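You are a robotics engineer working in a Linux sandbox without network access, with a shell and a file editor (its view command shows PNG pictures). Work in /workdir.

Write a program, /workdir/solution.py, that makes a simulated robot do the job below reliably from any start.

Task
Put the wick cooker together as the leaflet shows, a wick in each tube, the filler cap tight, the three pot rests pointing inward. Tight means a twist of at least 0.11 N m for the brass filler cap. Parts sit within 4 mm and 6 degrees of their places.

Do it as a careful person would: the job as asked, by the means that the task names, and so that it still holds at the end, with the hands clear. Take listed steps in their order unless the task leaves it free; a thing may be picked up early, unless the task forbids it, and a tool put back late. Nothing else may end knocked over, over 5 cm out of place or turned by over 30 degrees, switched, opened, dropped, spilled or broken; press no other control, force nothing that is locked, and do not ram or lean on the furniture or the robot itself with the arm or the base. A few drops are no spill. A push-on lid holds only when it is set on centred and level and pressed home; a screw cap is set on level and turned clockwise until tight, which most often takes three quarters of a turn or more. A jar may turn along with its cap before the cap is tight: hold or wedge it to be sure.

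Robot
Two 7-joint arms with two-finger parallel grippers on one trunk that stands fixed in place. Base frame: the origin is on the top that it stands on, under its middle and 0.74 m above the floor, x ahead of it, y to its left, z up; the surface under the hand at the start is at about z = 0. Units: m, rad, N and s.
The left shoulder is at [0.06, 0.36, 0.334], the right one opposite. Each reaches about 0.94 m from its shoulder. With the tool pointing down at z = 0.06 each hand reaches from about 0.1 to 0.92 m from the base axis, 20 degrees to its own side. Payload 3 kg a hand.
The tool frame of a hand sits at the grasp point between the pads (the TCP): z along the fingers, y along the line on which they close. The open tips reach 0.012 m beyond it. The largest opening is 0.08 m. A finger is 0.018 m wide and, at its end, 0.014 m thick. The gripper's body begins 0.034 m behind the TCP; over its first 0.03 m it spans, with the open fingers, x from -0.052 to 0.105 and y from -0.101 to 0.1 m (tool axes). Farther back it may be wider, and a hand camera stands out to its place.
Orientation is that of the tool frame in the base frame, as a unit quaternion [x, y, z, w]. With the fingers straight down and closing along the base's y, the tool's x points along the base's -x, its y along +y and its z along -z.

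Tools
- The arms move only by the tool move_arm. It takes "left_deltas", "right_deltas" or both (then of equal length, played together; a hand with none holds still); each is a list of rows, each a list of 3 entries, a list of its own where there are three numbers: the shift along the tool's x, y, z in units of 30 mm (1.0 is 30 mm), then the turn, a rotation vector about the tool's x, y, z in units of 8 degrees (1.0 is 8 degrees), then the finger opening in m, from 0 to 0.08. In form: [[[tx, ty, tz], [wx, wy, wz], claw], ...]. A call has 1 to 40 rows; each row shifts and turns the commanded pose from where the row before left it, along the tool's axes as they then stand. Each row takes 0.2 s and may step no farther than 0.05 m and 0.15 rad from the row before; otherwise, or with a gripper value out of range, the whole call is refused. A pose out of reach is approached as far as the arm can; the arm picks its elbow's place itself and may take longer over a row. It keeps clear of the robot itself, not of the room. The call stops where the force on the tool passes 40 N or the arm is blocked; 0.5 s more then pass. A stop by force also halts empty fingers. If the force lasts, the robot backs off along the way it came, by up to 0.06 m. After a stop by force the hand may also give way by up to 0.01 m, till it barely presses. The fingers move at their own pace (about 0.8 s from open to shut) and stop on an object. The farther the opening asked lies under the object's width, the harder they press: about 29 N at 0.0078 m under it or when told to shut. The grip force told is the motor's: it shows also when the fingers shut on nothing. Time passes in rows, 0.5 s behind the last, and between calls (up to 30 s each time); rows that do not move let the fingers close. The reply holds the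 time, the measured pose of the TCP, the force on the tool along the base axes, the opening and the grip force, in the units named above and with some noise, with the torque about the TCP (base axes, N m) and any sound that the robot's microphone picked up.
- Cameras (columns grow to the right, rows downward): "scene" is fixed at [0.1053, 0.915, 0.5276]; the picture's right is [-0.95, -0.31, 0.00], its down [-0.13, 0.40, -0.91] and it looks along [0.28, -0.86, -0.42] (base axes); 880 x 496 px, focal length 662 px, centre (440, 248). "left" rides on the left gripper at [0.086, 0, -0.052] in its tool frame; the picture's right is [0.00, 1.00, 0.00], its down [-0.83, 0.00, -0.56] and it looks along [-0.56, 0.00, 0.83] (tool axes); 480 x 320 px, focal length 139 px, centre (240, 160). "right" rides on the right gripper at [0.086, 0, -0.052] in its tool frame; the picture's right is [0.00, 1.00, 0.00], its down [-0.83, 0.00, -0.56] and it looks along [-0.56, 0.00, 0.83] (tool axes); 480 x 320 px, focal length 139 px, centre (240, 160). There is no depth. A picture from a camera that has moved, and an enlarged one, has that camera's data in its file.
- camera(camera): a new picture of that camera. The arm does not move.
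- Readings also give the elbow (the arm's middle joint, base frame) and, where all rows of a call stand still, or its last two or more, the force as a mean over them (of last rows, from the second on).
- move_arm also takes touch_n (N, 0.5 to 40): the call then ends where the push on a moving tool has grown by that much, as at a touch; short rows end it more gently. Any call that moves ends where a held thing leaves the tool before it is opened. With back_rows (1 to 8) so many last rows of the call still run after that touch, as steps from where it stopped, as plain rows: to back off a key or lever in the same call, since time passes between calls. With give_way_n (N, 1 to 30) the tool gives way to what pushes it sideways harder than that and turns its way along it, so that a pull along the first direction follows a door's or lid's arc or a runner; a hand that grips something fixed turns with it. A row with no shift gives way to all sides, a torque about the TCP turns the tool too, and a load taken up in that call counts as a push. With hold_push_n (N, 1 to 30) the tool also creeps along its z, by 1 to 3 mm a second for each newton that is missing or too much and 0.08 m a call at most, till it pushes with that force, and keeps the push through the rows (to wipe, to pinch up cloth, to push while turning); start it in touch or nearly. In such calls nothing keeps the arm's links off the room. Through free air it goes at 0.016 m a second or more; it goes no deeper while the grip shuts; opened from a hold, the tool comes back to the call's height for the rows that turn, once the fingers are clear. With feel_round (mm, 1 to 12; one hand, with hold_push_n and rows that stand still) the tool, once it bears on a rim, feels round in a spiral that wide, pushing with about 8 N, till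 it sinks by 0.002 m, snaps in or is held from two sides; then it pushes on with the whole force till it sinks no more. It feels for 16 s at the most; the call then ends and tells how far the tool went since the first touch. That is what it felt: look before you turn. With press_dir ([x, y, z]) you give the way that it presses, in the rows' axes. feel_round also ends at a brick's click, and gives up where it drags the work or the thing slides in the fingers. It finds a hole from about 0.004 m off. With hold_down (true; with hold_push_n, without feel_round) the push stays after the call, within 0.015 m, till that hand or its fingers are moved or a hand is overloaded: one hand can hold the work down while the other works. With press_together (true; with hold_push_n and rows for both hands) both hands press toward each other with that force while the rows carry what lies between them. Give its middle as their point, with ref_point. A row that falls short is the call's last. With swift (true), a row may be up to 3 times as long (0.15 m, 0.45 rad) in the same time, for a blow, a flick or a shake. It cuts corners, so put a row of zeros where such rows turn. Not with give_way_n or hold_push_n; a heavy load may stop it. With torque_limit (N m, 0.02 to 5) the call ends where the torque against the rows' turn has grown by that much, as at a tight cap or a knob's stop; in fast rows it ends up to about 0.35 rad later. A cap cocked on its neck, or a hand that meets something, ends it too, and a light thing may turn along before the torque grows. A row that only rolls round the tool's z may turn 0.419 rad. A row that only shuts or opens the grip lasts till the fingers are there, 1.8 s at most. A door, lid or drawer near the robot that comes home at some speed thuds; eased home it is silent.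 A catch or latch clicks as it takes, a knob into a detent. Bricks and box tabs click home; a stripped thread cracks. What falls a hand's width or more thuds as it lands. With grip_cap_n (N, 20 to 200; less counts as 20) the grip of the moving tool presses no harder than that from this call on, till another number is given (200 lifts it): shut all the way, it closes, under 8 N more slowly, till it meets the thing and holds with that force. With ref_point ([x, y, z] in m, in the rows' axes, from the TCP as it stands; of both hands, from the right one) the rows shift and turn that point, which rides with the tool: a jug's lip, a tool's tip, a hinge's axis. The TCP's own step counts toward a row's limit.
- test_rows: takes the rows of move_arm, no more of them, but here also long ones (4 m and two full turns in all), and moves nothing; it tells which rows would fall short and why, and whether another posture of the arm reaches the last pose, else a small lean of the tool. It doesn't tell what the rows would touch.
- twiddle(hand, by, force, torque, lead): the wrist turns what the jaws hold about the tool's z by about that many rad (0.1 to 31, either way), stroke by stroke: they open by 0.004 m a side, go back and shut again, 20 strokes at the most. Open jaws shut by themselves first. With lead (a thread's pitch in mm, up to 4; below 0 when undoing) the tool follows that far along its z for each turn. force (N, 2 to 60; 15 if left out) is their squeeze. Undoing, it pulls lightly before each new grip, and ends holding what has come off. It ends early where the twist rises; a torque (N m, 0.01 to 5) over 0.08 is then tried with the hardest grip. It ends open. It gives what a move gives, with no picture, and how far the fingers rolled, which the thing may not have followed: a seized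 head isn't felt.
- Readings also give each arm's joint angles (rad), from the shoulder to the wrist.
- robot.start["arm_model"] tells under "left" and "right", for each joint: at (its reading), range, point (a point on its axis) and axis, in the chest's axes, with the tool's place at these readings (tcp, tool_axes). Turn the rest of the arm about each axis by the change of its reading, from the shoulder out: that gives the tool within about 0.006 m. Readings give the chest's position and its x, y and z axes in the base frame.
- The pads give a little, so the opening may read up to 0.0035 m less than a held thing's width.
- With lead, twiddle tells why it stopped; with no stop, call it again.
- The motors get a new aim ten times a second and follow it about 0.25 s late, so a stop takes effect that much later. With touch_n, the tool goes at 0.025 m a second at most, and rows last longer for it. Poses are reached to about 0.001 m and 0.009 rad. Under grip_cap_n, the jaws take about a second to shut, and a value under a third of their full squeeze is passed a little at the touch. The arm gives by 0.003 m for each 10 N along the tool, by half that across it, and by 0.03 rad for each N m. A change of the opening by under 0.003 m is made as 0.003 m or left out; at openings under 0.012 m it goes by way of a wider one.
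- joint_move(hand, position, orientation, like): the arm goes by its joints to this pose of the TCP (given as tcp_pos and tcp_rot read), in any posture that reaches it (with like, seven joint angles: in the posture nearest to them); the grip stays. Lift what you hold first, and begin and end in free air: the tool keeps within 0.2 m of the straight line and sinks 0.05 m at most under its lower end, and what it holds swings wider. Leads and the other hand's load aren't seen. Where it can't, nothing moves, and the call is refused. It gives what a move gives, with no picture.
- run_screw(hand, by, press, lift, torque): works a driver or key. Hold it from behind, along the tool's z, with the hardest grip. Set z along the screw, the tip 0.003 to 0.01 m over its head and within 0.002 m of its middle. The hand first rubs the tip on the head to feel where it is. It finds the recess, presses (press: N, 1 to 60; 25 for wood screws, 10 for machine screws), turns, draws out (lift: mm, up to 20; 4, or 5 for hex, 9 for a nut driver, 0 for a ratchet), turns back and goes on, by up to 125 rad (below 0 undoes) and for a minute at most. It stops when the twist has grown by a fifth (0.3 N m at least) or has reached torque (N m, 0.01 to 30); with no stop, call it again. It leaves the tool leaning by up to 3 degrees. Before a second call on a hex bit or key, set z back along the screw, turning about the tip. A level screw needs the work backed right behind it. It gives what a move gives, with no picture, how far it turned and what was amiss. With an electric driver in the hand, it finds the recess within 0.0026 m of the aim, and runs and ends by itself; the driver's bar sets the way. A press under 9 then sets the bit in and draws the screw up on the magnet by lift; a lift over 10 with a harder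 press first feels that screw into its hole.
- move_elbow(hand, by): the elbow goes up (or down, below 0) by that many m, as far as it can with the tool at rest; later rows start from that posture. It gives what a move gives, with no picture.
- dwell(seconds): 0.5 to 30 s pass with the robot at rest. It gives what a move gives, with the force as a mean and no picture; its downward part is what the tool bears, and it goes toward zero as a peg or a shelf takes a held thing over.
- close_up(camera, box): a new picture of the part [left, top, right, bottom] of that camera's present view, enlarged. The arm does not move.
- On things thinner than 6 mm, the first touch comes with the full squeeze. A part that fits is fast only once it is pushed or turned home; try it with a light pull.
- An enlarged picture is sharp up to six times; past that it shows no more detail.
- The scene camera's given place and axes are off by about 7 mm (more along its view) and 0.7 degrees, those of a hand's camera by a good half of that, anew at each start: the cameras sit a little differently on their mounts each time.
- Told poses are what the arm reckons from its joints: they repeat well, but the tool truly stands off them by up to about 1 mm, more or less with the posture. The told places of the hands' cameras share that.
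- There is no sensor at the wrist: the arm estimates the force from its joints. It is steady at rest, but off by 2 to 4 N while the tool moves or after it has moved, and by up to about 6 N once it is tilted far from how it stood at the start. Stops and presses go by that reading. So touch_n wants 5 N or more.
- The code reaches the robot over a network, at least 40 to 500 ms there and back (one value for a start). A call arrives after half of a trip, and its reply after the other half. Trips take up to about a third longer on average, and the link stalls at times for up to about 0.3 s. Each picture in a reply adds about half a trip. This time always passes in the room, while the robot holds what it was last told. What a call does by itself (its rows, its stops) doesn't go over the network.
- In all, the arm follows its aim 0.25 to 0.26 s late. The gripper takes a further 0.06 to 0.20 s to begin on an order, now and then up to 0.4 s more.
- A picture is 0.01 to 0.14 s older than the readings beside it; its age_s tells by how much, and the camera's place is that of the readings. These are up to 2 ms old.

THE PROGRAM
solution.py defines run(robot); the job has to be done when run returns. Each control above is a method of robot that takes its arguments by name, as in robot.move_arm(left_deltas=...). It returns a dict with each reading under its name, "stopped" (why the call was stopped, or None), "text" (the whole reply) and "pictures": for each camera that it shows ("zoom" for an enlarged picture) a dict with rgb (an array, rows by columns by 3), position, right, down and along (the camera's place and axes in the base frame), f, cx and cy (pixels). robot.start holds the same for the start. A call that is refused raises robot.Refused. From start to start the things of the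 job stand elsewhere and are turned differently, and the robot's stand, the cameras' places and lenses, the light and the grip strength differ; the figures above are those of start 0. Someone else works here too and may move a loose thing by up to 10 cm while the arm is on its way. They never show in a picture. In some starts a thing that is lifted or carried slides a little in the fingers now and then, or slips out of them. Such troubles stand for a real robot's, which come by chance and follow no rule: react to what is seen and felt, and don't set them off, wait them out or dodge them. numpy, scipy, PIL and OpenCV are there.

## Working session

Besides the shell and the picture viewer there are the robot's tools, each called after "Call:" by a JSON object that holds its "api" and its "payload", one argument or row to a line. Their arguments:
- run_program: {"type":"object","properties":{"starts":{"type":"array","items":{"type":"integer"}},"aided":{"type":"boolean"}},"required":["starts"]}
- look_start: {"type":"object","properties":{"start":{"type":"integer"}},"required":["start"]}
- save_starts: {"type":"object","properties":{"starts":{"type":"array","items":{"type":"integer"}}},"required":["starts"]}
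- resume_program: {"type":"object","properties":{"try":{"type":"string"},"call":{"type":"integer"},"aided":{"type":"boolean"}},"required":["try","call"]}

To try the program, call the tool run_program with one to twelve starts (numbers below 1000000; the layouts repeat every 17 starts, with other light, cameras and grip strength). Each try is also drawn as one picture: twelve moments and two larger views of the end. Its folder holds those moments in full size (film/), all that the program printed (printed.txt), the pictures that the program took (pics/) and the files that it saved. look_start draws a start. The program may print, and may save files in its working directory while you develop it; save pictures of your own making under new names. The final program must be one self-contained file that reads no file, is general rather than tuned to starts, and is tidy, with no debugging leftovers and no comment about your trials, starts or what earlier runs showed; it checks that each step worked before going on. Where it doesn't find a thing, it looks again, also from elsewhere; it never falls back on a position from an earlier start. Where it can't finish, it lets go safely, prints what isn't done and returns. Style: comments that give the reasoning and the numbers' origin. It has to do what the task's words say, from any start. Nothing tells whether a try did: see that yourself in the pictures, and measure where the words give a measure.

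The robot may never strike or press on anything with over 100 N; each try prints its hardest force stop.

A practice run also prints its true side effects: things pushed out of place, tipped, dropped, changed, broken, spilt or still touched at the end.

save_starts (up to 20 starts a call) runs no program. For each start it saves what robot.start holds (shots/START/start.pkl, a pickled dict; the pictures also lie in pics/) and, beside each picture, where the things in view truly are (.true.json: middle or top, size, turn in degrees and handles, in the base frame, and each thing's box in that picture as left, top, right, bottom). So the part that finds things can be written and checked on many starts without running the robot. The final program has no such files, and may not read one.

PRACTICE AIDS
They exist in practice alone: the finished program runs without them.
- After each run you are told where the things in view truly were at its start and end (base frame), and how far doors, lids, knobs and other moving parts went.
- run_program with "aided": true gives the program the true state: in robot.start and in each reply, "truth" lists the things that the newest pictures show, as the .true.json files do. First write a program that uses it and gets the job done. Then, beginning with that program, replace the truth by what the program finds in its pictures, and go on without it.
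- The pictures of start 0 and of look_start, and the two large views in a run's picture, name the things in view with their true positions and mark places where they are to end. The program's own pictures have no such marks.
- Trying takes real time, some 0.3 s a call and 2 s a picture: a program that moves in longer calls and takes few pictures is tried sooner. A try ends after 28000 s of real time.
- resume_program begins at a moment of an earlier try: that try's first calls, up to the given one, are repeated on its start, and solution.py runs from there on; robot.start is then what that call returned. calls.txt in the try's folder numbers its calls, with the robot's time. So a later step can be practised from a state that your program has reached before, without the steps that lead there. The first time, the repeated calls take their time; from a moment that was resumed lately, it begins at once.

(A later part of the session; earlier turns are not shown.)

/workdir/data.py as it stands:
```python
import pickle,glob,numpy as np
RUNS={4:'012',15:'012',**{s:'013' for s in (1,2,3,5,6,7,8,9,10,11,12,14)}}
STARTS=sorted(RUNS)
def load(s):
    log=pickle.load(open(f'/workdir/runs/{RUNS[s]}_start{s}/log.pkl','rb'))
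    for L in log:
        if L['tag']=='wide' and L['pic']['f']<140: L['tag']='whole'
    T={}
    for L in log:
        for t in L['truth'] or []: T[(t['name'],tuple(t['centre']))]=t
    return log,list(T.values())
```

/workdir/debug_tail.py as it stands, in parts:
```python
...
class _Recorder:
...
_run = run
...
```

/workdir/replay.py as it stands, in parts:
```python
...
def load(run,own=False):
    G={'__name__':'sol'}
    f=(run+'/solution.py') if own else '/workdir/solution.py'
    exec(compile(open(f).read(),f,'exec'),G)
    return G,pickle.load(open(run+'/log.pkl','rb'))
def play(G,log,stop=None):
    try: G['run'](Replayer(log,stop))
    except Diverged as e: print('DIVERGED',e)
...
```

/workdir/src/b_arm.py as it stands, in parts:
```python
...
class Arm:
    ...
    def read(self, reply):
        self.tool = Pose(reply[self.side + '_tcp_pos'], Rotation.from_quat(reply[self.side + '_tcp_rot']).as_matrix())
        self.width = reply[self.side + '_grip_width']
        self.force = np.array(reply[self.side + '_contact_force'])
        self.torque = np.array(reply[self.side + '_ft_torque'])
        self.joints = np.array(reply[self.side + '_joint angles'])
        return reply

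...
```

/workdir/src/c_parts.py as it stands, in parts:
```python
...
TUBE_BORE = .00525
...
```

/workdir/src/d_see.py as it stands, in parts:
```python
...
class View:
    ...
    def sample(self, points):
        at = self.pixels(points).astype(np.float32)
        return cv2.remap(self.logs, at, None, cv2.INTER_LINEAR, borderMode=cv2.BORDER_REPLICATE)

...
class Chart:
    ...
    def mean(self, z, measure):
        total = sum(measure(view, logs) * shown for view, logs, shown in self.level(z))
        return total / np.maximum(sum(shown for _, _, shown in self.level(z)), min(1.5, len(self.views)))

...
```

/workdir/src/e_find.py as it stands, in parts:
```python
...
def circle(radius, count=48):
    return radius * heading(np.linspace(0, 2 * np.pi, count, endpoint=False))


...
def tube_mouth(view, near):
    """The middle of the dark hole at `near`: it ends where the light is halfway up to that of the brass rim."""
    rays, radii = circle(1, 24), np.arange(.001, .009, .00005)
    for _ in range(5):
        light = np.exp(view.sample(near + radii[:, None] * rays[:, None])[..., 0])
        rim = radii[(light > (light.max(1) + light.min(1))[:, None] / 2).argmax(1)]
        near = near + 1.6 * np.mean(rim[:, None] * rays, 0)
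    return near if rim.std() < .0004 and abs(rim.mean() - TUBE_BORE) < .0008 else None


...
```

```bash
cd /workdir && cat src/g_job.py
```

```text
# ----------------------------------------------------------------------------------------------
# The job
# ----------------------------------------------------------------------------------------------
Handling = namedtuple('Handling', 'depth wall width opening release entry drop')
# depth: how far the fingertips reach down over the part. wall: the radius at which a part too wide
# for the jaws is pinched by its wall. width: what the jaws then read. opening, release: the jaws before
# and after. entry: the height over its seat at which the part first meets something. drop: the height
# at which it is let go; the shield's is what keeps the inner finger above the wide sleeve's rim.
HANDLING = {
    'cap': Handling(.011, 0, .0259, .042, .04, .009, 0),
    'wick': Handling(.02, 0, .0089, .024, .018, .043, .001),
    'narrow': Handling(.021, 0, .0573, .076, .066, .066, .001),
    'wide': Handling(.016, .0484, .003, .02, .008, .085, .001),
    'shield': Handling(.0105, .0652, .003, .02, .008, .095, .014),
    'spreader': Handling(.012, 0, .0138, .03, .026, .008, .001),
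    'rest': Handling(.02, 0, .0052, .025, .016, .03, .001),
}
NAMES = {'cap': 'filler cap', 'wick': 'wick', 'narrow': 'narrow sleeve', 'wide': 'wide sleeve',
         'shield': 'wind shield', 'spreader': 'flame spreader', 'rest': 'pot rest'}
CAP_LOOSE, CAP_TIGHT = .061, .058  # the height of the cap's foot over the tank's
# The leaflet's order, with each part's seat in the tank's frame.
STEPS = ([('cap', Pose(NECK + CAP_LOOSE * UP))]
         + [('wick', Pose(tube + PLATE_TOP * UP)) for tube in TUBES]
         + [('narrow', Pose(PLATE_TOP * UP)), ('wide', Pose(PLATE_TOP * UP)), ('shield', Pose(TANK_TOP * UP)),
            ('spreader', Pose((PLATE_TOP + .0845 - .008) * UP))]
         + [('rest', socket.shifted(TANK_TOP * UP)) for socket in SOCKETS])
TOUCH = 6.  # N: just above what the force estimate errs by while the arm moves
SEEN = .5   # the least share of an outline that counts as seeing the thing


def spins(kind):
    """The turns about its axis that make no difference to a part."""
    return [Pose(R=turn(UP * angle)) for angle in np.radians(np.arange(0, 360, 360 if kind == 'rest' else 15))]


def grips(kind):
    """Ways to hold a part, as the tool's lean and its pose in the part's frame."""
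    how = HANDLING[kind]
    for lean in np.radians([0, 12, -12, 24, -24, 36, -36, 48, -48]):
        # The middle of the pads, such that a fingertip's lowest corner is at the wanted depth.
        pads = (SHAPES[kind].height - how.depth + .007 * np.cos(lean) + .009 * abs(np.sin(lean))) * UP
        for yaw in (0, np.pi) if how.wall or kind == 'rest' else (0,):
            R = tool_rotation(yaw, lean)
            yield lean, Pose(pads + [0, how.wall, 0] - .005 * R[:, 2], R)


def around(pose, radius, low, high):
    """Points that frame a picture of something round."""
    return pose(np.r_[circle(radius, 12) + low * UP, circle(radius, 12) + high * UP])


def framing(part, margin=.012):
    return around(part.pose, part.shape.radius + margin, -margin / 2, part.shape.height + margin / 2)


class Job:
    def __init__(self, robot):
        self.robot = robot
        self.arms = [Arm(robot, side) for side in ('right', 'left')]
        self.bench = Bench(self.arms)

    # Getting to know the place ----------------------------------------------------------------
    def get_ready(self):
        for arm in self.arms:
            arm.go(arm.aim.shifted(max(.34 - arm.aim.p[2], 0) * UP))
        self.find_board()
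        for arm in self.arms:
            retry(3, self.calibrate, arm)
        retry(3, self.find_tank)
        for y in (-.24, .25):
            self.scan(self.bench.board([-.03, y, 0]))
        self.bench.ground = 0.

    def find_board(self):
        bench, views = self.bench, []
        for x, lean in ((.42, -.4), (.5, -.6), (.36, -.1)):
            for arm in self.arms:
                bench.travel(arm, Pose([x, .75 * arm.pivots[0][1], .34], tool_rotation(0, lean)))
                views.append(arm.picture())
                arm.cast = colour_cast(views[-1])
            chart = Chart(views, [.35, 0], [.4, .8], .004)
            board, tank = next(guesses('board', chart, 1), None), next(guesses('tank', chart, 1), None)
            if board and tank:
                bench.board, bench.tank = Fit(board, views, [.01, .01, 0, 0, 0, .03]).search(.01).pose(), tank
                return
        raise Trouble('the board with the tank was not found')

    def calibrate(self, arm):
        """A camera sits up to a centimetre off its told place; the tank's tubes serve to measure that."""
        tank = self.bench.tank
        views = self.bench.look(arm, framing(tank, .03), .22)
        mouths = sight_tubes(views[0], tank.pose.p) if views else []
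        if len(mouths) < 6:
            self.guess_tank(arm)
            raise Trouble('the tubes could not be made out')
        tank.pose = Pose(np.r_[mouths.mean(0)[:2], BOARD_TOP])
        views = self.bench.look(arm, around(tank.pose, .06, TUBE_TOP, TUBE_TOP), .15, 5)
        arm.mount, tank.pose = solve_mount(views, tank.pose.p)

    def guess_tank(self, arm):
        tank = self.bench.tank
        views = self.bench.look(arm, framing(tank, .11), .3, 2)
        guess = next(guesses('tank', Chart(views, tank.pose.p, .25), 1), None) if views else None
        if not guess:
            raise Trouble('the tank was not found')
        self.bench.move_tank(Pose(guess.pose.p, tank.pose.R))

    def find_tank(self):
        """Find the tank and the way it is turned afresh, with a free hand."""
        bench = self.bench
        arm = min(self.arms, key=lambda arm: (bool(arm.load), np.linalg.norm(arm.tool.p - bench.tank.pose.p)))
        views = bench.look(arm, framing(bench.tank), .22, 3)
        guess = next(guesses('tank', Chart(views, bench.tank.pose.p, .14), 1), None) if views else None
        fit = guess and turn_tank(guess, views, [part for part in bench.parts if part.seat])
        if not fit or fit.support < SEEN:
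            self.guess_tank(arm)
            raise Trouble('the tank could not be made out')
        bench.move_tank(fit.pose())

    def missing(self, kind):
        return sum(step == kind for step, _ in STEPS) - sum(part.kind == kind for part in self.bench.parts)

    def scan(self, middle, radius=.22):
        """Look over a patch of the bench for whatever is still missing."""
        bench = self.bench
        patch = around(Pose(middle), radius, 0, .06)
        arm = max(self.arms, key=lambda arm: len(bench.viewpoints(arm, middle, .33)[0]))
        views = bench.look(arm, patch, .33, 3)
        if len(views) < 2:
            return
        chart = Chart(views, middle, radius + .08)
        for kind in HANDLING:
            for guess in guesses(kind, chart, 12 * (self.missing(kind) > 0)):
                taken = any(np.linalg.norm((guess.pose.p - thing.pose.p)[:2]) < (.1 if thing is bench.tank else .02)
                            for thing in bench.things())
                if self.missing(kind) > 0 and not taken:
                    fit = locate(guess, views, bench.things())
                    if fit.support > SEEN:
                        self.add(Part(kind, fit.pose()))

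    def add(self, part):
        self.bench.parts.append(part)
        if part.kind in ('wick', 'rest'):  # their holders stay behind
            holder = around(Pose(part.pose.p), .011, .015, .028)
            self.bench.holders = np.r_[self.bench.holders, holder]

    def fetchable(self, kind, last_seen):
        """The loose parts of a kind; if there is none, search outwards from where one was last seen."""
        patches = [self.bench.board([x, y, 0]) for x in (0, -.2) for y in (-.42, -.2, 0, .2, .42)]
        patches.sort(key=lambda patch: np.linalg.norm(patch - last_seen))
        for patch, radius in [(last_seen * [1, 1, 0], .15)] + [(patch, .18) for patch in patches] + [(None, 0)]:
            loose = [part for part in self.bench.parts if part.kind == kind and not part.seat]
            if loose:
                return loose
            if radius:
                self.scan(patch, radius)
        raise Trouble('no %s was found' % NAMES[kind])

    # Planning ---------------------------------------------------------------------------------
    def easiest(self, arm, part, poses, opening, rise, sight):
        """Of these tool poses at a part, the one with the most room and the best view, and its cost."""
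        bench = self.bench
        joints, room = arm.postures(poses + [pose.shifted(rise) for pose in poses])
        joints, room = joints[:len(poses)], room.reshape(2, -1).min(0)
        cost = np.full(len(poses), np.inf)
        usable = np.flatnonzero(room > .05)
        if len(usable):
            fingers, body = bench.gaps(arm, joints[usable], opening, part).T
            # Cloths lie beyond the board's ends, so the hand had better stay low over the board only.
            hull = np.array([bench.board.inverse()(poses[i](corners(np.r_[BODY, FINGER + [0, opening / 2, 0] * 2]))) for i in usable])
            overhang = np.max(ramp(np.abs(hull[..., 1]), BOARD_HALF[1], .46) * ramp(hull[..., 2], .13, 0), 1)
            hidden = bench.hidden(sight, [poses[i](arm.eye.p) for i in usable], part)
            cost[usable] = np.where((fingers > -.001) & (body > .002), .1 / room[usable] + 2 * np.exp(-fingers / .002)
                                    + 3 * np.exp(-body / .008) + 2 * overhang + 2 * hidden, np.inf)
        return poses[np.argmin(cost)], cost.min()

    def at_part(self, arm, part, grip):
        how = HANDLING[part.kind]
        poses = [part.pose @ spin @ grip for spin in spins(part.kind)]
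        return self.easiest(arm, part, poses, how.opening, .05 * UP, part.skin()[::len(part.shape.skin) // 20 + 1])

    def at_seat(self, arm, kind, seat, grip):
        how = HANDLING[kind]
        placed = Part(kind, self.bench.tank.pose @ seat.shifted(how.drop * UP))
        poses = [placed.pose @ spin @ grip for spin in spins(kind)]
        return self.easiest(arm, placed, poses, how.release, (how.entry + .015) * UP, around(placed.pose, .004, *[how.entry + .002] * 2))

    def plan(self, part, seat, arms):
        """The arm and the grip that suit both the part's place and its seat, and the tool's pose at the part."""
        best, least = None, np.inf
        for lean, grip in grips(part.kind):
            for arm in arms:
                cost = 2.5 * abs(lean)
                if cost < least:
                    pose, at_part = self.at_part(arm, part, grip)
                    cost += at_part + 1.5 * np.linalg.norm((pose.p - arm.pivots[0])[:2])
                if cost < least:
                    cost += self.at_seat(arm, part.kind, seat, grip)[1]
                if cost < least:
                    best, least = (arm, pose), cost
        if not best:
            raise Trouble('the %s cannot be reached' % NAMES[part.kind])
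        return best

    # Handling ---------------------------------------------------------------------------------
    def confirm(self, part, views):
        """Measure a loose part again. If the newest view does not bear it out, it has been moved."""
        things = self.bench.things()
        fit = locate(part, views, things, .003)
        part.pose = fit.pose()
        newest = Fit(part, views[-1:], [.001] * 3 + [.02] * 3, others=things).descend(np.zeros(6), .0015)
        if min(fit.support, newest.support) < SEEN:
            self.bench.parts.remove(part)
            raise Trouble('the %s is not where it was' % NAMES[part.kind])

    def pick(self, part, seat):
        bench, how = self.bench, HANDLING[part.kind]
        arm, grasp = self.plan(part, seat, self.arms)
        views = bench.look(arm, framing(part), .13 + part.shape.radius, 1, part, [grasp(arm.eye.p)])
        if views:
            self.confirm(part, views)
            arm, grasp = self.plan(part, seat, [arm])
        grip = part.pose.inverse() @ grasp
        above = (how.depth + .015) * part.pose.R[:, 2]
        arm.set_jaw(how.opening)
        bench.travel(arm, grasp.shifted(above))
        views.append(arm.picture(framing(part)))
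        before = part.pose
        self.confirm(part, views)
        if part.kind != 'rest':  # keep the grip's side, whatever turn about its axis the fit gave the part
            part.pose = Pose(part.pose.p, turn(swing(part.pose.R[:, 2])) @ turn(-swing(before.R[:, 2])) @ before.R)
        grasp = part.pose @ grip
        arm.go(grasp.shifted(above))
        stop = arm.go(grasp, .005, touch_n=TOUCH)
        try:
            if stop:
                self.bench.parts.remove(part)
                raise Trouble('the fingers met something on the way to the %s' % NAMES[part.kind])
            self.confirm(part, views + [arm.picture(framing(part))])
            if abs(arm.set_jaw(0) - how.width) > .0016:
                raise Trouble('the jaws read %.4f m on the %s' % (arm.width, NAMES[part.kind]))
        except Trouble:
            arm.set_jaw(how.opening)
            arm.go(arm.aim.shifted(above), .01)
            raise
        arm.load, arm.hold = part, self.centred(part.kind, arm.tool.inverse() @ part.pose, grip.inverse())
        arm.go(arm.aim.shifted(.04 * part.pose.R[:, 2]), .008)
        self.check_load(arm)
        return arm

    @staticmethod
    def centred(kind, hold, planned):
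        """Closing pads move a part to the middle between them and set it square to their faces."""
        anchor = planned.inverse().p
        spin = rotvec_of(hold.R @ planned.R.T)[1]
        R = turn([0, spin, 0]) @ planned.R
        return Pose(hold(anchor) * [1, 0, 1] - R @ anchor, R)

    def check_load(self, arm):
        part = arm.load
        if abs(arm.width - HANDLING[part.kind].width) > .002:
            arm.load = None
            self.bench.parts.remove(part)
            raise Trouble('the %s slipped out of the fingers' % NAMES[part.kind])

    def measure_over_seat(self, arm, seat):
        """See how the part now sits in the fingers and where the tank is, both with the same camera."""
        bench, part, how = self.bench, arm.load, HANDLING[arm.load.kind]
        things = bench.things()
        view = arm.picture(framing(part, .008))
        fit = Fit(part, [view], [.002, .0005, .003, .015, .06, .02], arm.tool, things).search(.003)
        if fit.support < SEEN:
            raise Trouble('the %s cannot be made out in the fingers' % NAMES[part.kind])
        arm.hold = arm.tool.inverse() @ fit.pose()
        near = around(bench.tank.pose @ Pose(seat.p * [1, 1, 0]), .07 if part.shape.radius < .02 else .11, TANK_TOP, TUBE_TOP)
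        fit = Fit(bench.tank, [arm.picture(near)], [.002, .002, .0002, 0, 0, .01], others=bench.things()).search(.002)
        if fit.support < SEEN:
            retry(3, self.find_tank)
            raise Trouble('the tank is not where it was')
        bench.move_tank(fit.pose())

    def place(self, arm, seat):
        bench, part, how = self.bench, arm.load, HANDLING[arm.load.kind]
        bench.take_turn(arm)
        pose, cost = self.at_seat(arm, part.kind, seat, arm.hold.inverse())
        if not np.isfinite(cost):
            raise Trouble('the seat of the %s cannot be reached' % NAMES[part.kind])
        seat = Pose(seat.p, (bench.tank.pose.inverse() @ pose @ arm.hold).R)

        def over_seat(height):
            return bench.tank.pose @ seat.shifted(height * UP) @ arm.hold.inverse()

        hover = how.entry + .012
        bench.travel(arm, over_seat(hover))
        for _ in range(3):
            self.measure_over_seat(arm, seat)
            mend = arm.aim.inverse() @ over_seat(hover)
            arm.go(over_seat(hover), .005)
            if np.linalg.norm(mend.p) < .003 and np.linalg.norm(rotvec_of(mend.R)) < .03:
                break
        arm.go(over_seat(how.drop), .005, touch_n=TOUCH)
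        self.check_load(arm)
        short = arm.tool.p[2] - over_seat(how.drop).p[2]
        if short > .003:
            arm.go(over_seat(hover), .008)
            raise Trouble('the %s stopped %.0f mm short of its seat' % (NAMES[part.kind], 1000 * short))
        arm.set_jaw(how.release)
        arm.load, part.seat, part.pose = None, seat, bench.tank.pose @ seat
        arm.go(arm.aim.shifted((how.depth + .025) * UP), .008)
        return part

    def check_seated(self, part, views):
        """The task allows 4 mm and 6 degrees; a little of that is kept for the error of the measurement."""
        fit = Fit(part, views, [.0015, .0015, .003, .03, .03, .03], others=self.bench.things()).search(.003)
        off = part.pose.inverse() @ fit.pose()
        middle = part.shape.height / 2 * UP
        if fit.support < SEEN or np.linalg.norm(off(middle) - middle) > .0035 or off.R[2, 2] < np.cos(np.radians(5.5)):
            raise Trouble('the %s does not sit in its place' % NAMES[part.kind])

    def tighten(self, cap):
        bench, how = self.bench, HANDLING['cap']
        # The palm sweeps over the tubes as it turns, so the cap is taken near its top.
        grip = Pose((cap.shape.height + .004) * UP, tool_rotation(0))
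        options = [(arm,) + self.at_seat(arm, 'cap', cap.seat, grip) for arm in self.arms]
        arm, pose, _ = min(options, key=lambda option: option[2])
        bench.take_turn(arm)
        arm.set_jaw(how.opening)
        bench.travel(arm, pose.shifted(.03 * UP))
        grip = cap.pose.inverse() @ pose
        self.see_tank(arm)
        arm.go(cap.pose @ grip.shifted(.03 * UP))
        arm.go(cap.pose @ grip, .005, touch_n=TOUCH)
        reply = arm.read(self.robot.twiddle(hand=arm.side, by=14, force=15, torque=.2, lead=2))
        print('twiddle', reply['stopped'], reply['text'][-200:])
        arm.aim, arm.jaw = arm.tool, how.opening
        arm.set_jaw(how.opening)
        arm.go(arm.aim.shifted(.04 * UP), .008)
        cap.seat = Pose(NECK + CAP_TIGHT * UP)
        retry(3, self.find_tank)

    def see_tank(self, arm):
        bench = self.bench
        fit = Fit(bench.tank, [arm.picture(framing(bench.tank))], [.002, .002, .0002, 0, 0, .01], others=bench.things()).search(.003)
        if fit.support < SEEN:
            raise Trouble('the tank is not where it was')
        bench.move_tank(fit.pose())

    def mount(self, kind, seat, progress):
        """Bring one part of this kind to this seat, from wherever the last attempt left off."""
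        bench = self.bench
        arm = next((arm for arm in self.arms if arm.load), None)
        if not arm:
            target = bench.tank.pose(seat.p)
            part = min(self.fetchable(kind, progress['last seen']), key=lambda part: np.linalg.norm(part.pose.p - target))
            progress['last seen'] = part.pose.p
            arm = self.pick(part, seat)
        part = self.place(arm, seat)
        self.check_seated(part, [arm.picture(framing(part))])
        if kind == 'cap':
            self.tighten(part)


def retry(times, action, *arguments):
    for attempt in range(times):
        try:
            return action(*arguments)
        except Trouble as trouble:
            if attempt == times - 1:
                raise
            print('Trying again: %s.' % trouble)


def run(robot):
    job = Job(robot)
    try:
        job.get_ready()
        for kind, seat in STEPS:
            retry(4, job.mount, kind, seat, {'last seen': job.bench.board.p})
        print('The cooker is put together.')
    except Trouble as trouble:
        print('Not done: %s.' % trouble)
    for arm in job.arms:
        job.bench.park(arm)
```

```bash
cd /workdir && cat debug_tail.py build.py replay.py fake.py t7.py dryall.sh; python build.py; wc -l solution.py
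```

```text
# ---- development only -------------------------------------------------------------------------
import pickle, time, traceback, sys
np.set_printoptions(suppress=True, linewidth=200, precision=4)
_LOG, _STATE = [], {'truth': None, 't': 0, 'n': 0, 'pic': 0}
_NAME = {'cap': 'filler cap', 'spreader': 'spreader', 'wick': 'cotton wick', 'rest': 'pot rest', 'narrow': 'narrow', 'wide': 'wide', 'shield': 'shield', 'tank': 'tank', 'board': 'board'}
def _pack(r):
    r = dict(r)
    r['pictures'] = {k: dict(p, rgb=cv2.imencode('.png', p['rgb'])[1]) for k, p in (r.get('pictures') or {}).items()}
    return r
class _Recorder:
    def __init__(s, robot):
        s.robot, s.start, s.Refused = robot, robot.start, robot.Refused
        _LOG.append(('start', {}, _pack(robot.start)))
    def __getattr__(s, name):
        def call(**kw):
            try: r = getattr(s.robot, name)(**kw)
            except s.Refused as e:
                _LOG.append((name, kw, str(e))); print('   REFUSED', name, str(e)[:200]); raise
            _LOG.append((name, kw, _pack(r))); _STATE['t'] = r.get('time_s', _STATE['t']); _STATE['n'] += 1
            if r.get('pictures'): _STATE['truth'] = r.get('truth'); _STATE['pic'] = len(_LOG) - 1
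            if r.get('stopped'): print('   STOP', len(_LOG) - 1, name, r['stopped'])
            if 'sound' in r or 'heard' in r['text'] or 'thud' in r['text']: print('   SOUND', len(_LOG) - 1, r.get('sound'), r['text'][-150:].replace('\n', ' '))
            return r
        return call
def _mm(v): return '[' + ' '.join('%.1f' % (1000 * x) for x in v) + ']'
def _versus(kind, pose):
    ts = [t for t in _STATE['truth'] or [] if _NAME[kind] in t['name']]
    if not ts: return ''
    mid = pose([.017, 0, .064] if kind == 'rest' else [0, 0, SHAPES[kind].height / 2])
    t = min(ts, key=lambda t: np.linalg.norm(t['centre'] - mid))
    return 'err %s true tilt %s' % (_mm(mid - t['centre']), t['tilt'])
def _wrap(owner, name, after=None, before=None):
    f = getattr(owner, name)
    def g(*a, **k):
        if before: before(*a, **k)
        r = f(*a, **k)
        if after: after(r, *a, **k)
        return r
    setattr(owner, name, g)
def _fit(r, self, *a, **k):
    who = sys._getframe(2).f_code.co_name
    if who in ('search',): return
    P = self.pose()
    print('    fit #%d %s %s n%d sup %.2f d %s %s tilt %.1f %s' % (_STATE['pic'], who, self.part.kind, len(self.views), self.support, _mm(self.change[:3]), np.degrees(self.change[3:]).round(1), np.degrees(np.arccos(min(P.R[2, 2], 1))), _versus(self.part.kind, P)))
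_wrap(Fit, 'search', _fit); _wrap(Fit, 'descend', _fit)
_wrap(Job, 'mount', before=lambda s, k, *a: print('== %s  call %d t %.0f cpu %.0f' % (k, len(_LOG), _STATE['t'], time.process_time())))
_wrap(Job, 'add', before=lambda s, p: print('  found', p.kind, p.pose.p))
_wrap(Job, 'scan', before=lambda s, m, *a: print('  scan', m))
_wrap(Job, 'plan', lambda r, s, p, *a: print('  plan', r[0].side, r[1].p, 'lean %.0f yaw %.0f' % (np.degrees(np.arcsin(-r[1].R[2, 0])), np.degrees(np.arctan2(-r[1].R[0, 1], r[1].R[1, 1])))))
_wrap(Job, 'pick', lambda r, s, p, *a: print('  picked call %d w %.4f' % (len(_LOG), r.width)))
_wrap(Job, 'calibrate', lambda r, s, a: print('  mount', a.side, _mm(a.mount[:3]), np.degrees(a.mount[3:]).round(2)))
_run = run
def run(robot):
    try: _run(_Recorder(robot))
    except Exception: traceback.print_exc(file=sys.stdout)
    print('calls %d t %.0f cpu %.0f' % (len(_LOG), _STATE['t'], time.process_time()))
    if not getattr(robot, 'replay', 0): pickle.dump(_LOG, open('log.pkl', 'wb'))
import glob,sys
parts=[open(f).read().strip('\n') for f in sorted(glob.glob('/workdir/src/*.py'))]
text='\n\n\n'.join(parts)+'\n'
if 'final' not in sys.argv: text+=open('/workdir/debug_tail.py').read()
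open('/workdir/solution.py','w').write(text)
print(len(text.splitlines()),'lines')
"""python replay.py runs/NNN_startS [own]  - replays a recorded run offline; stops where the calls differ"""
import sys,pickle,cv2,numpy as np
from geo import tile,show
class Diverged(BaseException): pass
def unpack(r):
    r=dict(r); r['pictures']={k:dict(p,rgb=cv2.imdecode(p['rgb'],1)) for k,p in r['pictures'].items()}; return r
class Replayer:
    replay=1
    class Refused(Exception): pass
    def __init__(s,log,stop=None): s.log=log; s.i=0; s.start=unpack(log[0][2]); s.stop=stop
    def __getattr__(s,name):
        def call(**kw):
            s.i+=1
            if s.stop and s.i>s.stop: raise Diverged('stop')
            if s.i>=len(s.log): raise Diverged('end of log; next call %s'%name)
            n,k,r=s.log[s.i]
            if n!=name or (name=='joint_move' and np.linalg.norm(np.subtract(k['position'],kw['position']))>.004): raise Diverged('call %d: %s vs recorded %s'%(s.i,name,n))
            if isinstance(r,str): raise s.Refused(r)
            return unpack(r)
        return call
def load(run,own=False):
    G={'__name__':'sol'}
    f=(run+'/solution.py') if own else '/workdir/solution.py'
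    exec(compile(open(f).read(),f,'exec'),G)
    return G,pickle.load(open(run+'/log.pkl','rb'))
def play(G,log,stop=None):
    try: G['run'](Replayer(log,stop))
    except Diverged as e: print('DIVERGED',e)
if __name__=='__main__':
    play(*load(sys.argv[1].rstrip('/'),len(sys.argv)>2))
"""kinematic dry run of the planner with truth in place of pictures"""
import sys,json,glob,pickle,time,numpy as np,data
NAME={'cap':'filler cap','spreader':'spreader','wick':'cotton wick','rest':'pot rest','narrow':'narrow','wide':'wide','shield':'shield','tank':'tank'}
def world(s):
    T={}
    for f in glob.glob(f'/workdir/shots/{s}/pics/*.true.json'):
        d=json.load(open(f))
        for t in (d if isinstance(d,list) else d.get('things',d)): T[(t['name'],tuple(t.get('centre',[])))]=t
    T=list(T.values())
    if s in data.STARTS: T+=[t for t in data.load(s)[1] if not any(t['name']==u['name'] for u in T)]
    return T
def dry(s,verbose=False,tweak=None):
    G={'__name__':'sol'}; src='\n'.join(open(f).read() for f in sorted(glob.glob('/workdir/src/*.py'))); exec(compile(src,'src','exec'),G)
    Pose,turn,UP,Part,Rot=G['Pose'],G['turn'],G['UP'],G['Part'],G['Rotation']
    T=world(s); start=pickle.load(open(f'/workdir/shots/{s}/start.pkl','rb'))
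    lf=[t for t in T if t['name']=='leaflet'][0]; Rb=turn(UP*np.radians(lf['yaw']+90))
    ws=[t for t in T if 'cotton wick' in t['name']]; Rb=turn(UP*np.radians(ws[0]['yaw']+90)); board=Pose(np.mean([t['centre'] for t in ws],0)*[1,1,0]-Rb@[-.085,-.218,0],Rb)
    parts=[]
    for k,n in NAME.items():
        for t in T:
            if n in t['name']:
                h=G['SHAPES'][k].height; c=np.array(t['centre'])
                R=turn(UP*np.radians(t['yaw']+{'rest':180,'tank':-90}.get(k,0)))
                if t['tilt']>2:
                    l=board.inverse()(c); d=np.abs(l[:2])-[.15,.36]; i=d.argmax(); out=board.R[:,i]*np.sign(l[i])
                    R=turn(np.cross(UP,out)*np.radians(t['tilt']))
                parts.append(Part(k,Pose(c-R@([.017,0,.064] if k=='rest' else [0,0,h/2]),R)))
    if tweak: tweak(G,board,parts)
    tank=[p for p in parts if p.kind=='tank'][0]; parts.remove(tank)
    class Robot:
        class Refused(Exception): pass
        def __init__(r): r.start=start; r.state=dict(start); r.n=0; r.pics=0; r.width={}
        def put(r,side,P,j=None):
            a=[a for a in r.job.arms if a.side==side][0]
            if j is None:
                j,room=a.postures([P]); j=j[0]
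                if room[0]<-.05: print('   ROW OUT OF REACH',side,P.p,room)
            r.state[side+'_tcp_pos']=P.p; r.state[side+'_tcp_rot']=Rot.from_matrix(P.R).as_quat(); r.state[side+'_joint angles']=j
            r.n+=1; return dict(r.state,stopped=None,text='')
        def pose(r,side): return Pose(r.state[side+'_tcp_pos'],Rot.from_quat(r.state[side+'_tcp_rot']).as_matrix())
        def move_arm(r,**k):
            side='left' if 'left_deltas' in k else 'right'; P=r.pose(side)
            for t,w,c in k[side+'_deltas']: P=P@Pose(np.array(t)*.03,turn(np.array(w)*np.radians(8)))
            r.state[side+'_grip_width']=c if c>0 else G['HANDLING'][r.kind].width
            return r.put(side,P)
        def joint_move(r,hand,position,orientation,like): return r.put(hand,Pose(position,Rot.from_quat(orientation).as_matrix()),np.array(like))
        def twiddle(r,hand,**k): return dict(r.put(hand,r.pose(hand)),stopped='the twist at the wrist rose to the torque asked for')
        def dwell(r,**k): return dict(r.state,stopped=None,text='')
    robot=Robot()
    class V:
        def __init__(v,arm): v.arm,v.tool=arm,arm.tool; robot.pics+=1
    G['Arm'].picture=lambda a,points=None: V(a)
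    def ok(f,*a): f.support=1.; return f
    G['Fit'].search=G['Fit'].descend=ok
    G['colour_cast']=lambda v: np.zeros(3); G['Chart']=lambda views,middle,half,*a: (middle,half)
    def guesses(k,ch,n):
        if k=='board': yield Part(k,board)
        elif k=='tank': yield Part(k,tank.pose)
        elif n: yield from [Part(k,p.pose) for p in parts if p.kind==k and np.all(np.abs(p.pose.p-ch[0])[:2]<ch[1])]
    G['guesses']=guesses; G['sight_tubes']=lambda v,m: tank.pose(G['TUBES']); G['solve_mount']=lambda v,m:(np.zeros(6),tank.pose) if len(v)>=4 else 1/0
    G['turn_tank']=lambda t,v,o=(): ok(G['Fit'](tank,v,np.zeros(6)))
    G['locate']=lambda p,v,*a,**k: ok(G['Fit'](p,v,np.zeros(6)))
    Job=G['Job']; init=Job.__init__
    def i2(j,r): robot.job=j; init(j,r)
    Job.__init__=i2; pick=Job.pick; out=[]
    def p2(j,part,*a):
        robot.kind=part.kind; arm=pick(j,part,*a); R=arm.hold.inverse().R
        out.append('%s:%s%.0f'%(part.kind[:2],arm.side[0],abs(np.degrees(np.arcsin(R[2,0]))))); return arm
    Job.pick=p2
    if hasattr(Job,'cap_holds'): Job.cap_holds=lambda *a: True
    t0=time.time(); G['run'](robot); print(s,' '.join(out),'calls',robot.n,'pics',robot.pics,'%.0fs'%(time.time()-t0),flush=True)
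if __name__=='__main__':
    for s in map(int,sys.argv[1:]): dry(s)
import fake,numpy as np,sys
np.set_printoptions(suppress=True,linewidth=200,precision=3)
def tweak(G,board,parts):
    B=G['Bench']; route=B.route; UP=G['UP']
    def r(b,arm,goal):
        try: return route(b,arm,goal)
        except G['Trouble']:
            print(arm.side,'from',arm.aim.p,arm.joints,'to',goal.p,'load',arm.load and arm.load.kind,sys._getframe(2).f_code.co_name)
            for h in np.arange(.1,.47,.08):
                stops=[p.shifted(max(h-p.p[2],0)*UP) for p in (arm.aim,goal)]; j,room=arm.postures(stops)
                print('%.2f'%h,room,j[1],b.gaps(arm,np.linspace(*j,14),arm.jaw,carrying=bool(arm.load)).min(1))
            sys.exit()
    B.route=r
fake.dry(int(sys.argv[1]),tweak=tweak)
export OMP_NUM_THREADS=1 OPENBLAS_NUM_THREADS=1; (python fake.py 0 1 2 3 4 5 6 7 8 > v/o1.txt 2>&1 & python fake.py 9 10 11 12 13 14 15 16 > v/o2.txt 2>&1; wait); cat v/o1.txt v/o2.txt | grep -v "^twiddle\|^The cooker" | uniq
1334 lines
1334 solution.py
```

View /workdir/start0/pics/000_scene.png

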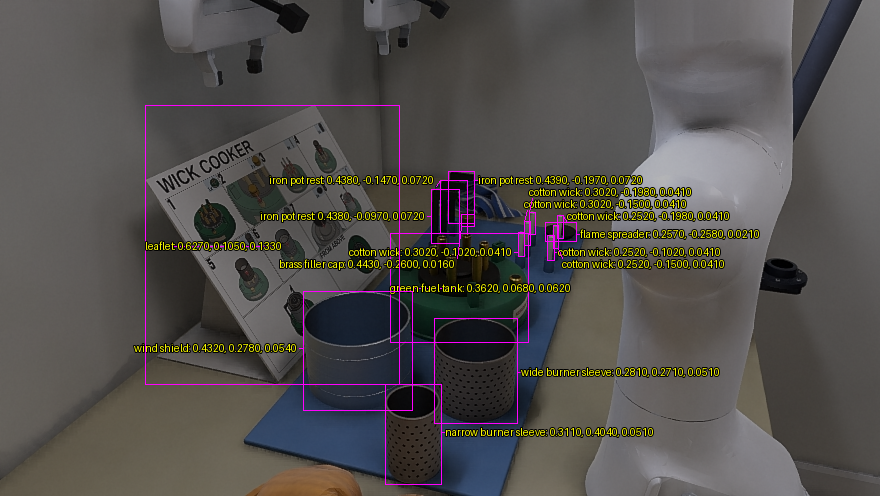

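```bash
cd /workdir && python - <<'E'
s=open('debug_tail.py').read()
s=s.replace("_LOG, _STATE =","""_OUT, _print = [], print
def print(*a, **k):
    line = ' '.join(map(str, a)); _OUT.append(line)
    if sys._getframe(1).f_code.co_name in ('retry', 'run', 'report') or _STATE.get('replay'): _print(line if _STATE.get('replay') else '#%d %s' % (len(_LOG), line))
_LOG, _STATE =""")
s=s.replace("""    try: _run(_Recorder(robot))
    except Exception: traceback.print_exc(file=sys.stdout)
""","""    _STATE['replay'] = robot.__class__.__name__ == 'Replayer'
    try: _run(_Recorder(robot))
    except Exception: print(traceback.format_exc())
""")
s=s.replace("""    if not getattr(robot, 'replay', 0): pickle.dump(_LOG, open('log.pkl', 'wb'))""","""    if not _STATE['replay']:
        pickle.dump(_LOG, open('log.pkl', 'wb')); open('debug.txt', 'w').write('\\n'.join(_OUT) + '\\n')""")
open('debug_tail.py','w').write(s)
E
python build.py; tail -12 debug_tail.py; df -h /workdir | tail -1
```

```text
1340 lines
_wrap(Job, 'scan', before=lambda s, m, *a: print('  scan', m))
_wrap(Job, 'plan', lambda r, s, p, *a: print('  plan', r[0].side, r[1].p, 'lean %.0f yaw %.0f' % (np.degrees(np.arcsin(-r[1].R[2, 0])), np.degrees(np.arctan2(-r[1].R[0, 1], r[1].R[1, 1])))))
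_wrap(Job, 'pick', lambda r, s, p, *a: print('  picked call %d w %.4f' % (len(_LOG), r.width)))
_wrap(Job, 'calibrate', lambda r, s, a: print('  mount', a.side, _mm(a.mount[:3]), np.degrees(a.mount[3:]).round(2)))
_run = run
def run(robot):
    _STATE['replay'] = robot.__class__.__name__ == 'Replayer'
    try: _run(_Recorder(robot))
    except Exception: print(traceback.format_exc())
    print('calls %d t %.0f cpu %.0f' % (len(_LOG), _STATE['t'], time.process_time()))
    if not _STATE['replay']:
        pickle.dump(_LOG, open('log.pkl', 'wb')); open('debug.txt', 'w').write('\n'.join(_OUT) + '\n')
/dev/vda        252G  2.1G   80G   3% /
```

Call:
{"api": "run_program", "payload": {
  "starts": [0],
  "aided": true
}}

```text
start 0: the program ran to its end; ended at 35 s after 26 calls; force stops 0; side effects: none; picture: runs/018_start0/film.png
truly, at the start (base frame, m): green fuel tank middle [0.362, 0.068, 0.062], turned -90.0 degrees; cotton wick middle [0.252, -0.102, 0.041], turned -90.0 degrees; cotton wick middle [0.252, -0.15, 0.041], turned -90.0 degrees; cotton wick middle [0.252, -0.198, 0.041], turned -90.0 degrees; cotton wick middle [0.302, -0.102, 0.041], turned -90.0 degrees; cotton wick middle [0.302, -0.15, 0.041], turned -90.0 degrees; cotton wick middle [0.302, -0.198, 0.041], turned -90.0 degrees; narrow burner sleeve middle [0.311, 0.404, 0.051], turned -13.0 degrees; wide burner sleeve middle [0.281, 0.271, 0.051], turned 110.0 degrees; wind shield middle [0.432, 0.278, 0.054], turned -90.0 degrees; flame spreader middle [0.257, -0.258, 0.021], turned -87.0 degrees; iron pot rest middle [0.438, -0.097, 0.072], turned 0.0 degrees; iron pot rest middle [0.438, -0.147, 0.072], turned 0.0 degrees; iron pot rest middle [0.439,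 -0.197, 0.072], turned 0.0 degrees; brass filler cap middle [0.443, -0.26, 0.016], turned 75.0 degrees; leaflet middle [0.627, 0.105, 0.133], turned -90.0 degrees
truly, at the end (base frame, m): green fuel tank middle [0.362, 0.068, 0.062], turned -90.0 degrees; cotton wick middle [0.252, -0.102, 0.041], turned -90.0 degrees; cotton wick middle [0.252, -0.15, 0.041], turned -90.0 degrees; cotton wick middle [0.252, -0.198, 0.041], turned -90.0 degrees; cotton wick middle [0.302, -0.102, 0.041], turned -90.0 degrees; cotton wick middle [0.302, -0.15, 0.041], turned -90.0 degrees; cotton wick middle [0.302, -0.198, 0.041], turned -90.0 degrees; narrow burner sleeve middle [0.311, 0.404, 0.051], turned -13.0 degrees; wide burner sleeve middle [0.281, 0.271, 0.051], turned 110.0 degrees; wind shield middle [0.432, 0.278, 0.054], turned -90.0 degrees; flame spreader middle [0.257, -0.258, 0.021], turned -87.0 degrees; iron pot rest middle [0.438, -0.097, 0.072], turned 0.0 degrees; iron pot rest middle [0.438, -0.147, 0.072], turned 0.0 degrees; iron pot rest middle [0.439, -0.197, 0.072], turned 0.0 degrees; brass filler cap middle [0.443, -0.26, 0.016], turned 75.0 degrees; orange t-shirt middle [0.326, 0.58, 0.046], its own corners (two of the hem, then the upper outer ends) [[0.283, 0.481, 0.002], [0.301, 0.513, 0.001], [0.366, 0.483, 0.031], [0.351, 0.483, 0.004]], the middle of its top edge [0.347, 0.638, 0.079], 12% lying open
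#14 Trying again: the tubes could not be made out.
#20 Trying again: the tubes could not be made out.
#26 Not done: the tubes could not be made out.
#27 calls 27 t 35 cpu 2
```

```bash
cd /workdir && cat runs/018_start0/debug.txt; ls runs/018_start0 runs/018_start0/pics; cat mont.py; cat dev.py
```

```text
    fit #6 find_board board n2 sup 0.56 d [0.8 2.5 -0.0] [ 0.  -0.   0.4] tilt 0.0 
Trying again: the tubes could not be made out.
Trying again: the tubes could not be made out.
Not done: the tubes could not be made out.
calls 27 t 35 cpu 2
runs/018_start0:
calls.txt
debug.txt
film
film.png
log.pkl
pics
printed.txt
solution.py

runs/018_start0/pics:
000_left.json
000_left.png
000_right.json
000_right.png
000_scene.json
000_scene.png
004_right.json
004_right.png
007_left.json
007_left.png
011_zoom.json
011_zoom.png
013_zoom.json
013_zoom.png
015_zoom.json
015_zoom.png
018_zoom.json
018_zoom.png
020_zoom.json
020_zoom.png
022_zoom.json
022_zoom.png
025_zoom.json
025_zoom.png
027_zoom.json
027_zoom.png
030_zoom.json
030_zoom.png
import sys
from PIL import Image, ImageDraw
def mont(files, out, cols=2, rot=False, scale=1.0, label=True):
    ims=[Image.open(f).convert('RGB') for f in files]
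    if rot: ims=[i.rotate(180) for i in ims]
    ims=[i.resize((int(i.width*scale),int(i.height*scale)),Image.LANCZOS) for i in ims]
    w=max(i.width for i in ims); h=max(i.height for i in ims)
    W=Image.new('RGB',(w*cols,h*((len(ims)+cols-1)//cols)))
    d=ImageDraw.Draw(W)
    for k,i in enumerate(ims):
        W.paste(i,((k%cols)*w,(k//cols)*h))
        if label: d.text(((k%cols)*w+3,(k//cols)*h+3),files[k].split('/')[-1],fill=(255,255,0))
    W.save(out)
if __name__=='__main__':
    out,cols,rot,scale=sys.argv[1],int(sys.argv[2]),int(sys.argv[3]),float(sys.argv[4])
    mont(sys.argv[5:],out,cols,rot,scale)
import pickle,sys,time
from data import *
from geo import tile,show
for f in ('a_head','b_arm','c_parts','d_see'): exec(open(f'/workdir/src/{f}.py').read())
import os
if os.path.exists('/workdir/src/e_find.py'): exec(open('/workdir/src/e_find.py').read())
class Stub:
    def __init__(s,side): s.side=side; s.mount=np.zeros(6); s.cast=None
def views_of(s):
    log,T=load(s); arms={k:Stub(k) for k in ('left','right')}; out=[]
    for L in log:
        a=arms[L['side']]; a.tool=Pose(L['p'],L['R']); a.width=L['w']
        v=View(L['pic'],a); v.tag=L['tag']; v.rgb=L['pic']['rgb']; out.append(v)
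        if a.cast is None: a.cast=colour_cast(v)
    if os.path.exists(f'/workdir/v/mount{s}.npy'):
        m=np.load(f'/workdir/v/mount{s}.npy'); arms['left'].mount,arms['right'].mount=m
    return arms,out,T
def overlay(v,items,scale=1.5,wanted=None):
    im=cv2.resize(v.rgb,None,fx=scale,fy=scale,interpolation=cv2.INTER_CUBIC).copy()
    for kind,pose in items:
        P,_=SHAPES[kind].edges(pose.inverse()(v.camera().p))
        P=pose(P); ok=v.shows(P)
        for (u,w),o in zip((v.pixels(P)+.5)*scale-.5,ok):
            if 0<=u<im.shape[1] and 0<=w<im.shape[0]: cv2.circle(im,(int(round(u*16)),int(round(w*16))),14,(255,0,255) if o else (255,0,0),-1,cv2.LINE_AA,4)
    return im[::-1,::-1]
def tilt(pose): return np.degrees(np.arccos(np.clip(pose.R[2,2],-1,1)))
def yaw(pose): return np.degrees(np.arctan2(pose.R[1,0],pose.R[0,0]))
np.set_printoptions(suppress=True,linewidth=160,precision=4)
NAME={'cap':'filler cap','spreader':'spreader','wick':'cotton wick','rest':'pot rest','narrow':'narrow','wide':'wide','shield':'shield','tank':'tank'}
def truths(T,kind): return [t for t in T if NAME[kind] in t['name']]
def mid(kind,P): return P([.017,0,.064] if kind=='rest' else [0,0,SHAPES[kind].height/2])
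def err(T,kind,P):
    t=min(truths(T,kind),key=lambda t:np.linalg.norm(t['centre']-mid(kind,P)))
    return (mid(kind,P)-t['centre'])*1000,t
```

```bash
cd /workdir && python mont.py v/m.png 3 0 .8 runs/018_start0/pics/00[47]*.png runs/018_start0/pics/*zoom.png; cat runs/018_start0/calls.txt | cut -c1-220
```

```text
1 0.9 s move_arm
2 2.0 s move_arm
3 3.6 s joint_move
4 4.0 s camera
5 6.1 s joint_move
6 6.5 s camera
7 9.9 s joint_move
8 12.4 s joint_move
9 12.8 s close_up
10 14.5 s joint_move
11 14.8 s close_up
12 17.1 s joint_move
13 17.4 s close_up
14 19.7 s joint_move
15 20.1 s close_up
16 21.7 s joint_move
17 22.1 s close_up
18 24.4 s joint_move
19 24.8 s close_up
20 27.2 s joint_move
21 27.5 s close_up
22 29.1 s joint_move
23 29.5 s close_up
24 31.8 s joint_move
25 32.2 s close_up
26 34.6 s joint_move
```

View /workdir/v/m.png

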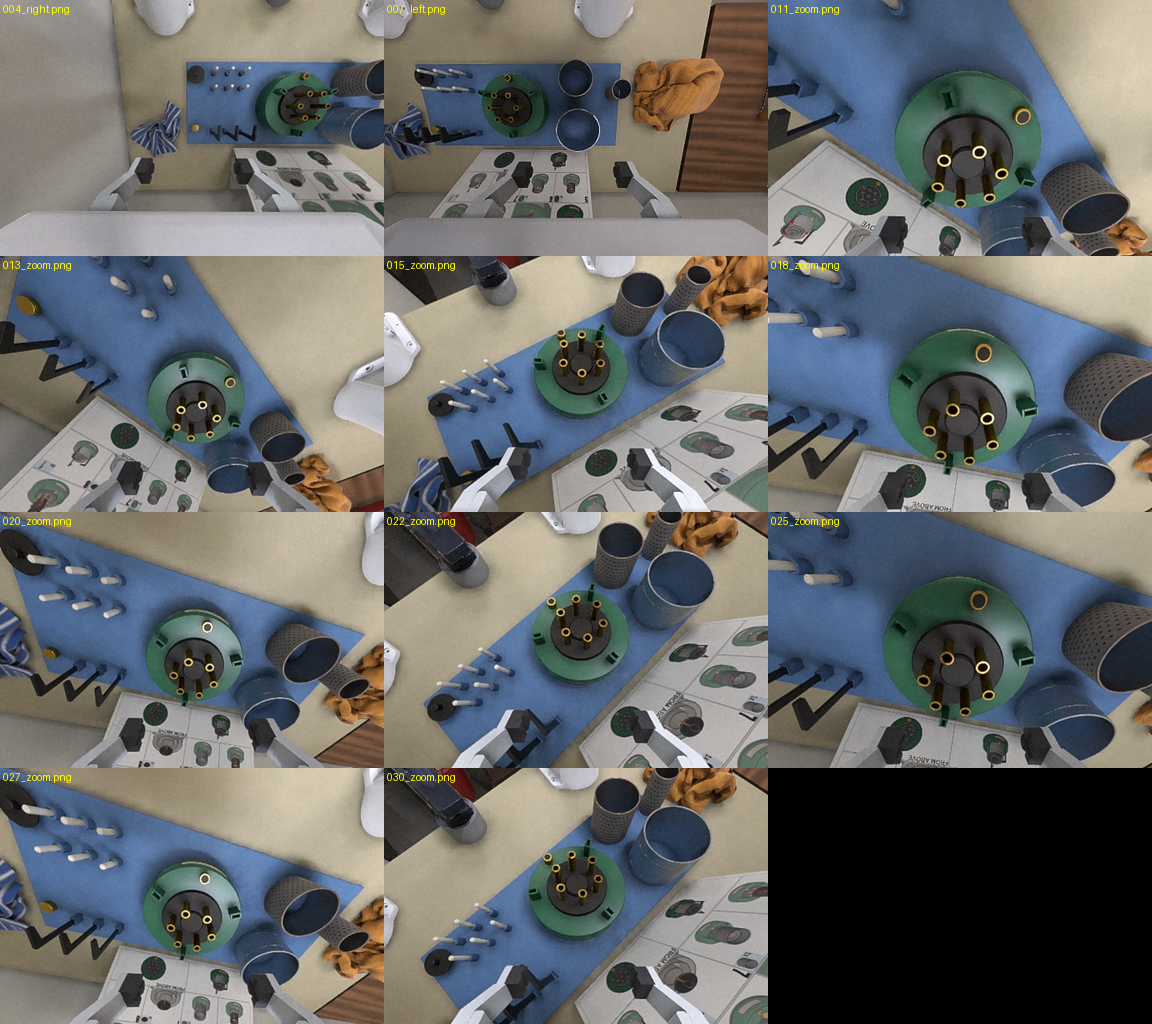

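```bash
cd /workdir && cat > t9.py <<'E'
from replay import *
G,log=load('runs/018_start0')
tm=G['tube_mouth']; globals().update({k:G[k] for k in ('circle','TUBE_BORE')})
def t(view,near):
    n0=near
    rays, radii = circle(1, 24), np.arange(.001, .009, .00005)
    for _ in range(5):
        light = np.exp(view.sample(near + radii[:, None] * rays[:, None])[..., 0])
        rim = radii[(light > (light.max(1) + light.min(1))[:, None] / 2).argmax(1)]
        near = near + 1.6 * np.mean(rim[:, None] * rays, 0)
    print(n0,near,'std %.2f mean %.2f'%(rim.std()*1e3,rim.mean()*1e3),view.f)
    return tm(view,n0)
G['tube_mouth']=t
play(G,log)
E
python t9.py
```

```text
    fit #6 find_board board n2 sup 0.56 d [0.8 2.5 -0.0] [ 0.  -0.   0.4] tilt 0.0 
[0.359 0.106 0.116] [0.3593 0.1039 0.116 ] std 0.08 mean 4.47 200.6
[0.3256 0.0879 0.116 ] [0.328  0.0861 0.116 ] std 0.10 mean 4.66 200.6
[0.3246 0.0499 0.116 ] [0.3278 0.0502 0.116 ] std 0.10 mean 4.78 200.6
[0.357 0.03  0.116] [0.3588 0.0319 0.116 ] std 0.06 mean 4.75 200.6
[0.3904 0.0481 0.116 ] [0.3899 0.0497 0.116 ] std 0.12 mean 4.49 200.6
[0.3914 0.0861 0.116 ] [0.3902 0.0856 0.116 ] std 0.09 mean 4.43 200.6
Trying again: the tubes could not be made out.
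[0.3909 0.089  0.116 ] [0.3897 0.0876 0.116 ] std 0.13 mean 4.35 200.6
[0.358 0.108 0.116] [0.3588 0.1058 0.116 ] std 0.12 mean 4.52 200.6
[0.3251 0.089  0.116 ] [0.3276 0.0879 0.116 ] std 0.09 mean 4.70 200.6
[0.3251 0.051  0.116 ] [0.3272 0.052  0.116 ] std 0.06 mean 4.81 200.6
[0.358 0.032 0.116] [0.3581 0.0339 0.116 ] std 0.10 mean 4.56 200.6
[0.3909 0.051  0.116 ] [0.3893 0.0517 0.116 ] std 0.14 mean 4.31 200.6
Trying again: the tubes could not be made out.
[0.3909 0.089  0.116 ] [0.39   0.0882 0.116 ] std 0.16 mean 4.38 201.5
[0.358 0.108 0.116] [0.3591 0.1064 0.116 ] std 0.11 mean 4.58 201.5
[0.3251 0.089  0.116 ] [0.3279 0.0885 0.116 ] std 0.06 mean 4.82 201.5
[0.3251 0.051  0.116 ] [0.3274 0.0526 0.116 ] std 0.12 mean 4.79 201.5
[0.358 0.032 0.116] [0.3584 0.0344 0.116 ] std 0.11 mean 4.66 201.5
[0.3909 0.051  0.116 ] [0.3897 0.0522 0.116 ] std 0.13 mean 4.35 201.5
Not done: the tubes could not be made out.
calls 27 t 35 cpu 2
```

```bash
cd /workdir && python - <<'E'
s=open('src/e_find.py').read()
s=s.replace("return near if rim.std() < .0004 and abs(rim.mean() - TUBE_BORE) < .0008 else None","return near if rim.std() < .0004 and .0035 < rim.mean() < .0062 else None  # blur makes a hole look smaller")
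open('src/e_find.py','w').write(s)
E
python build.py
```

```text
1340 lines
```

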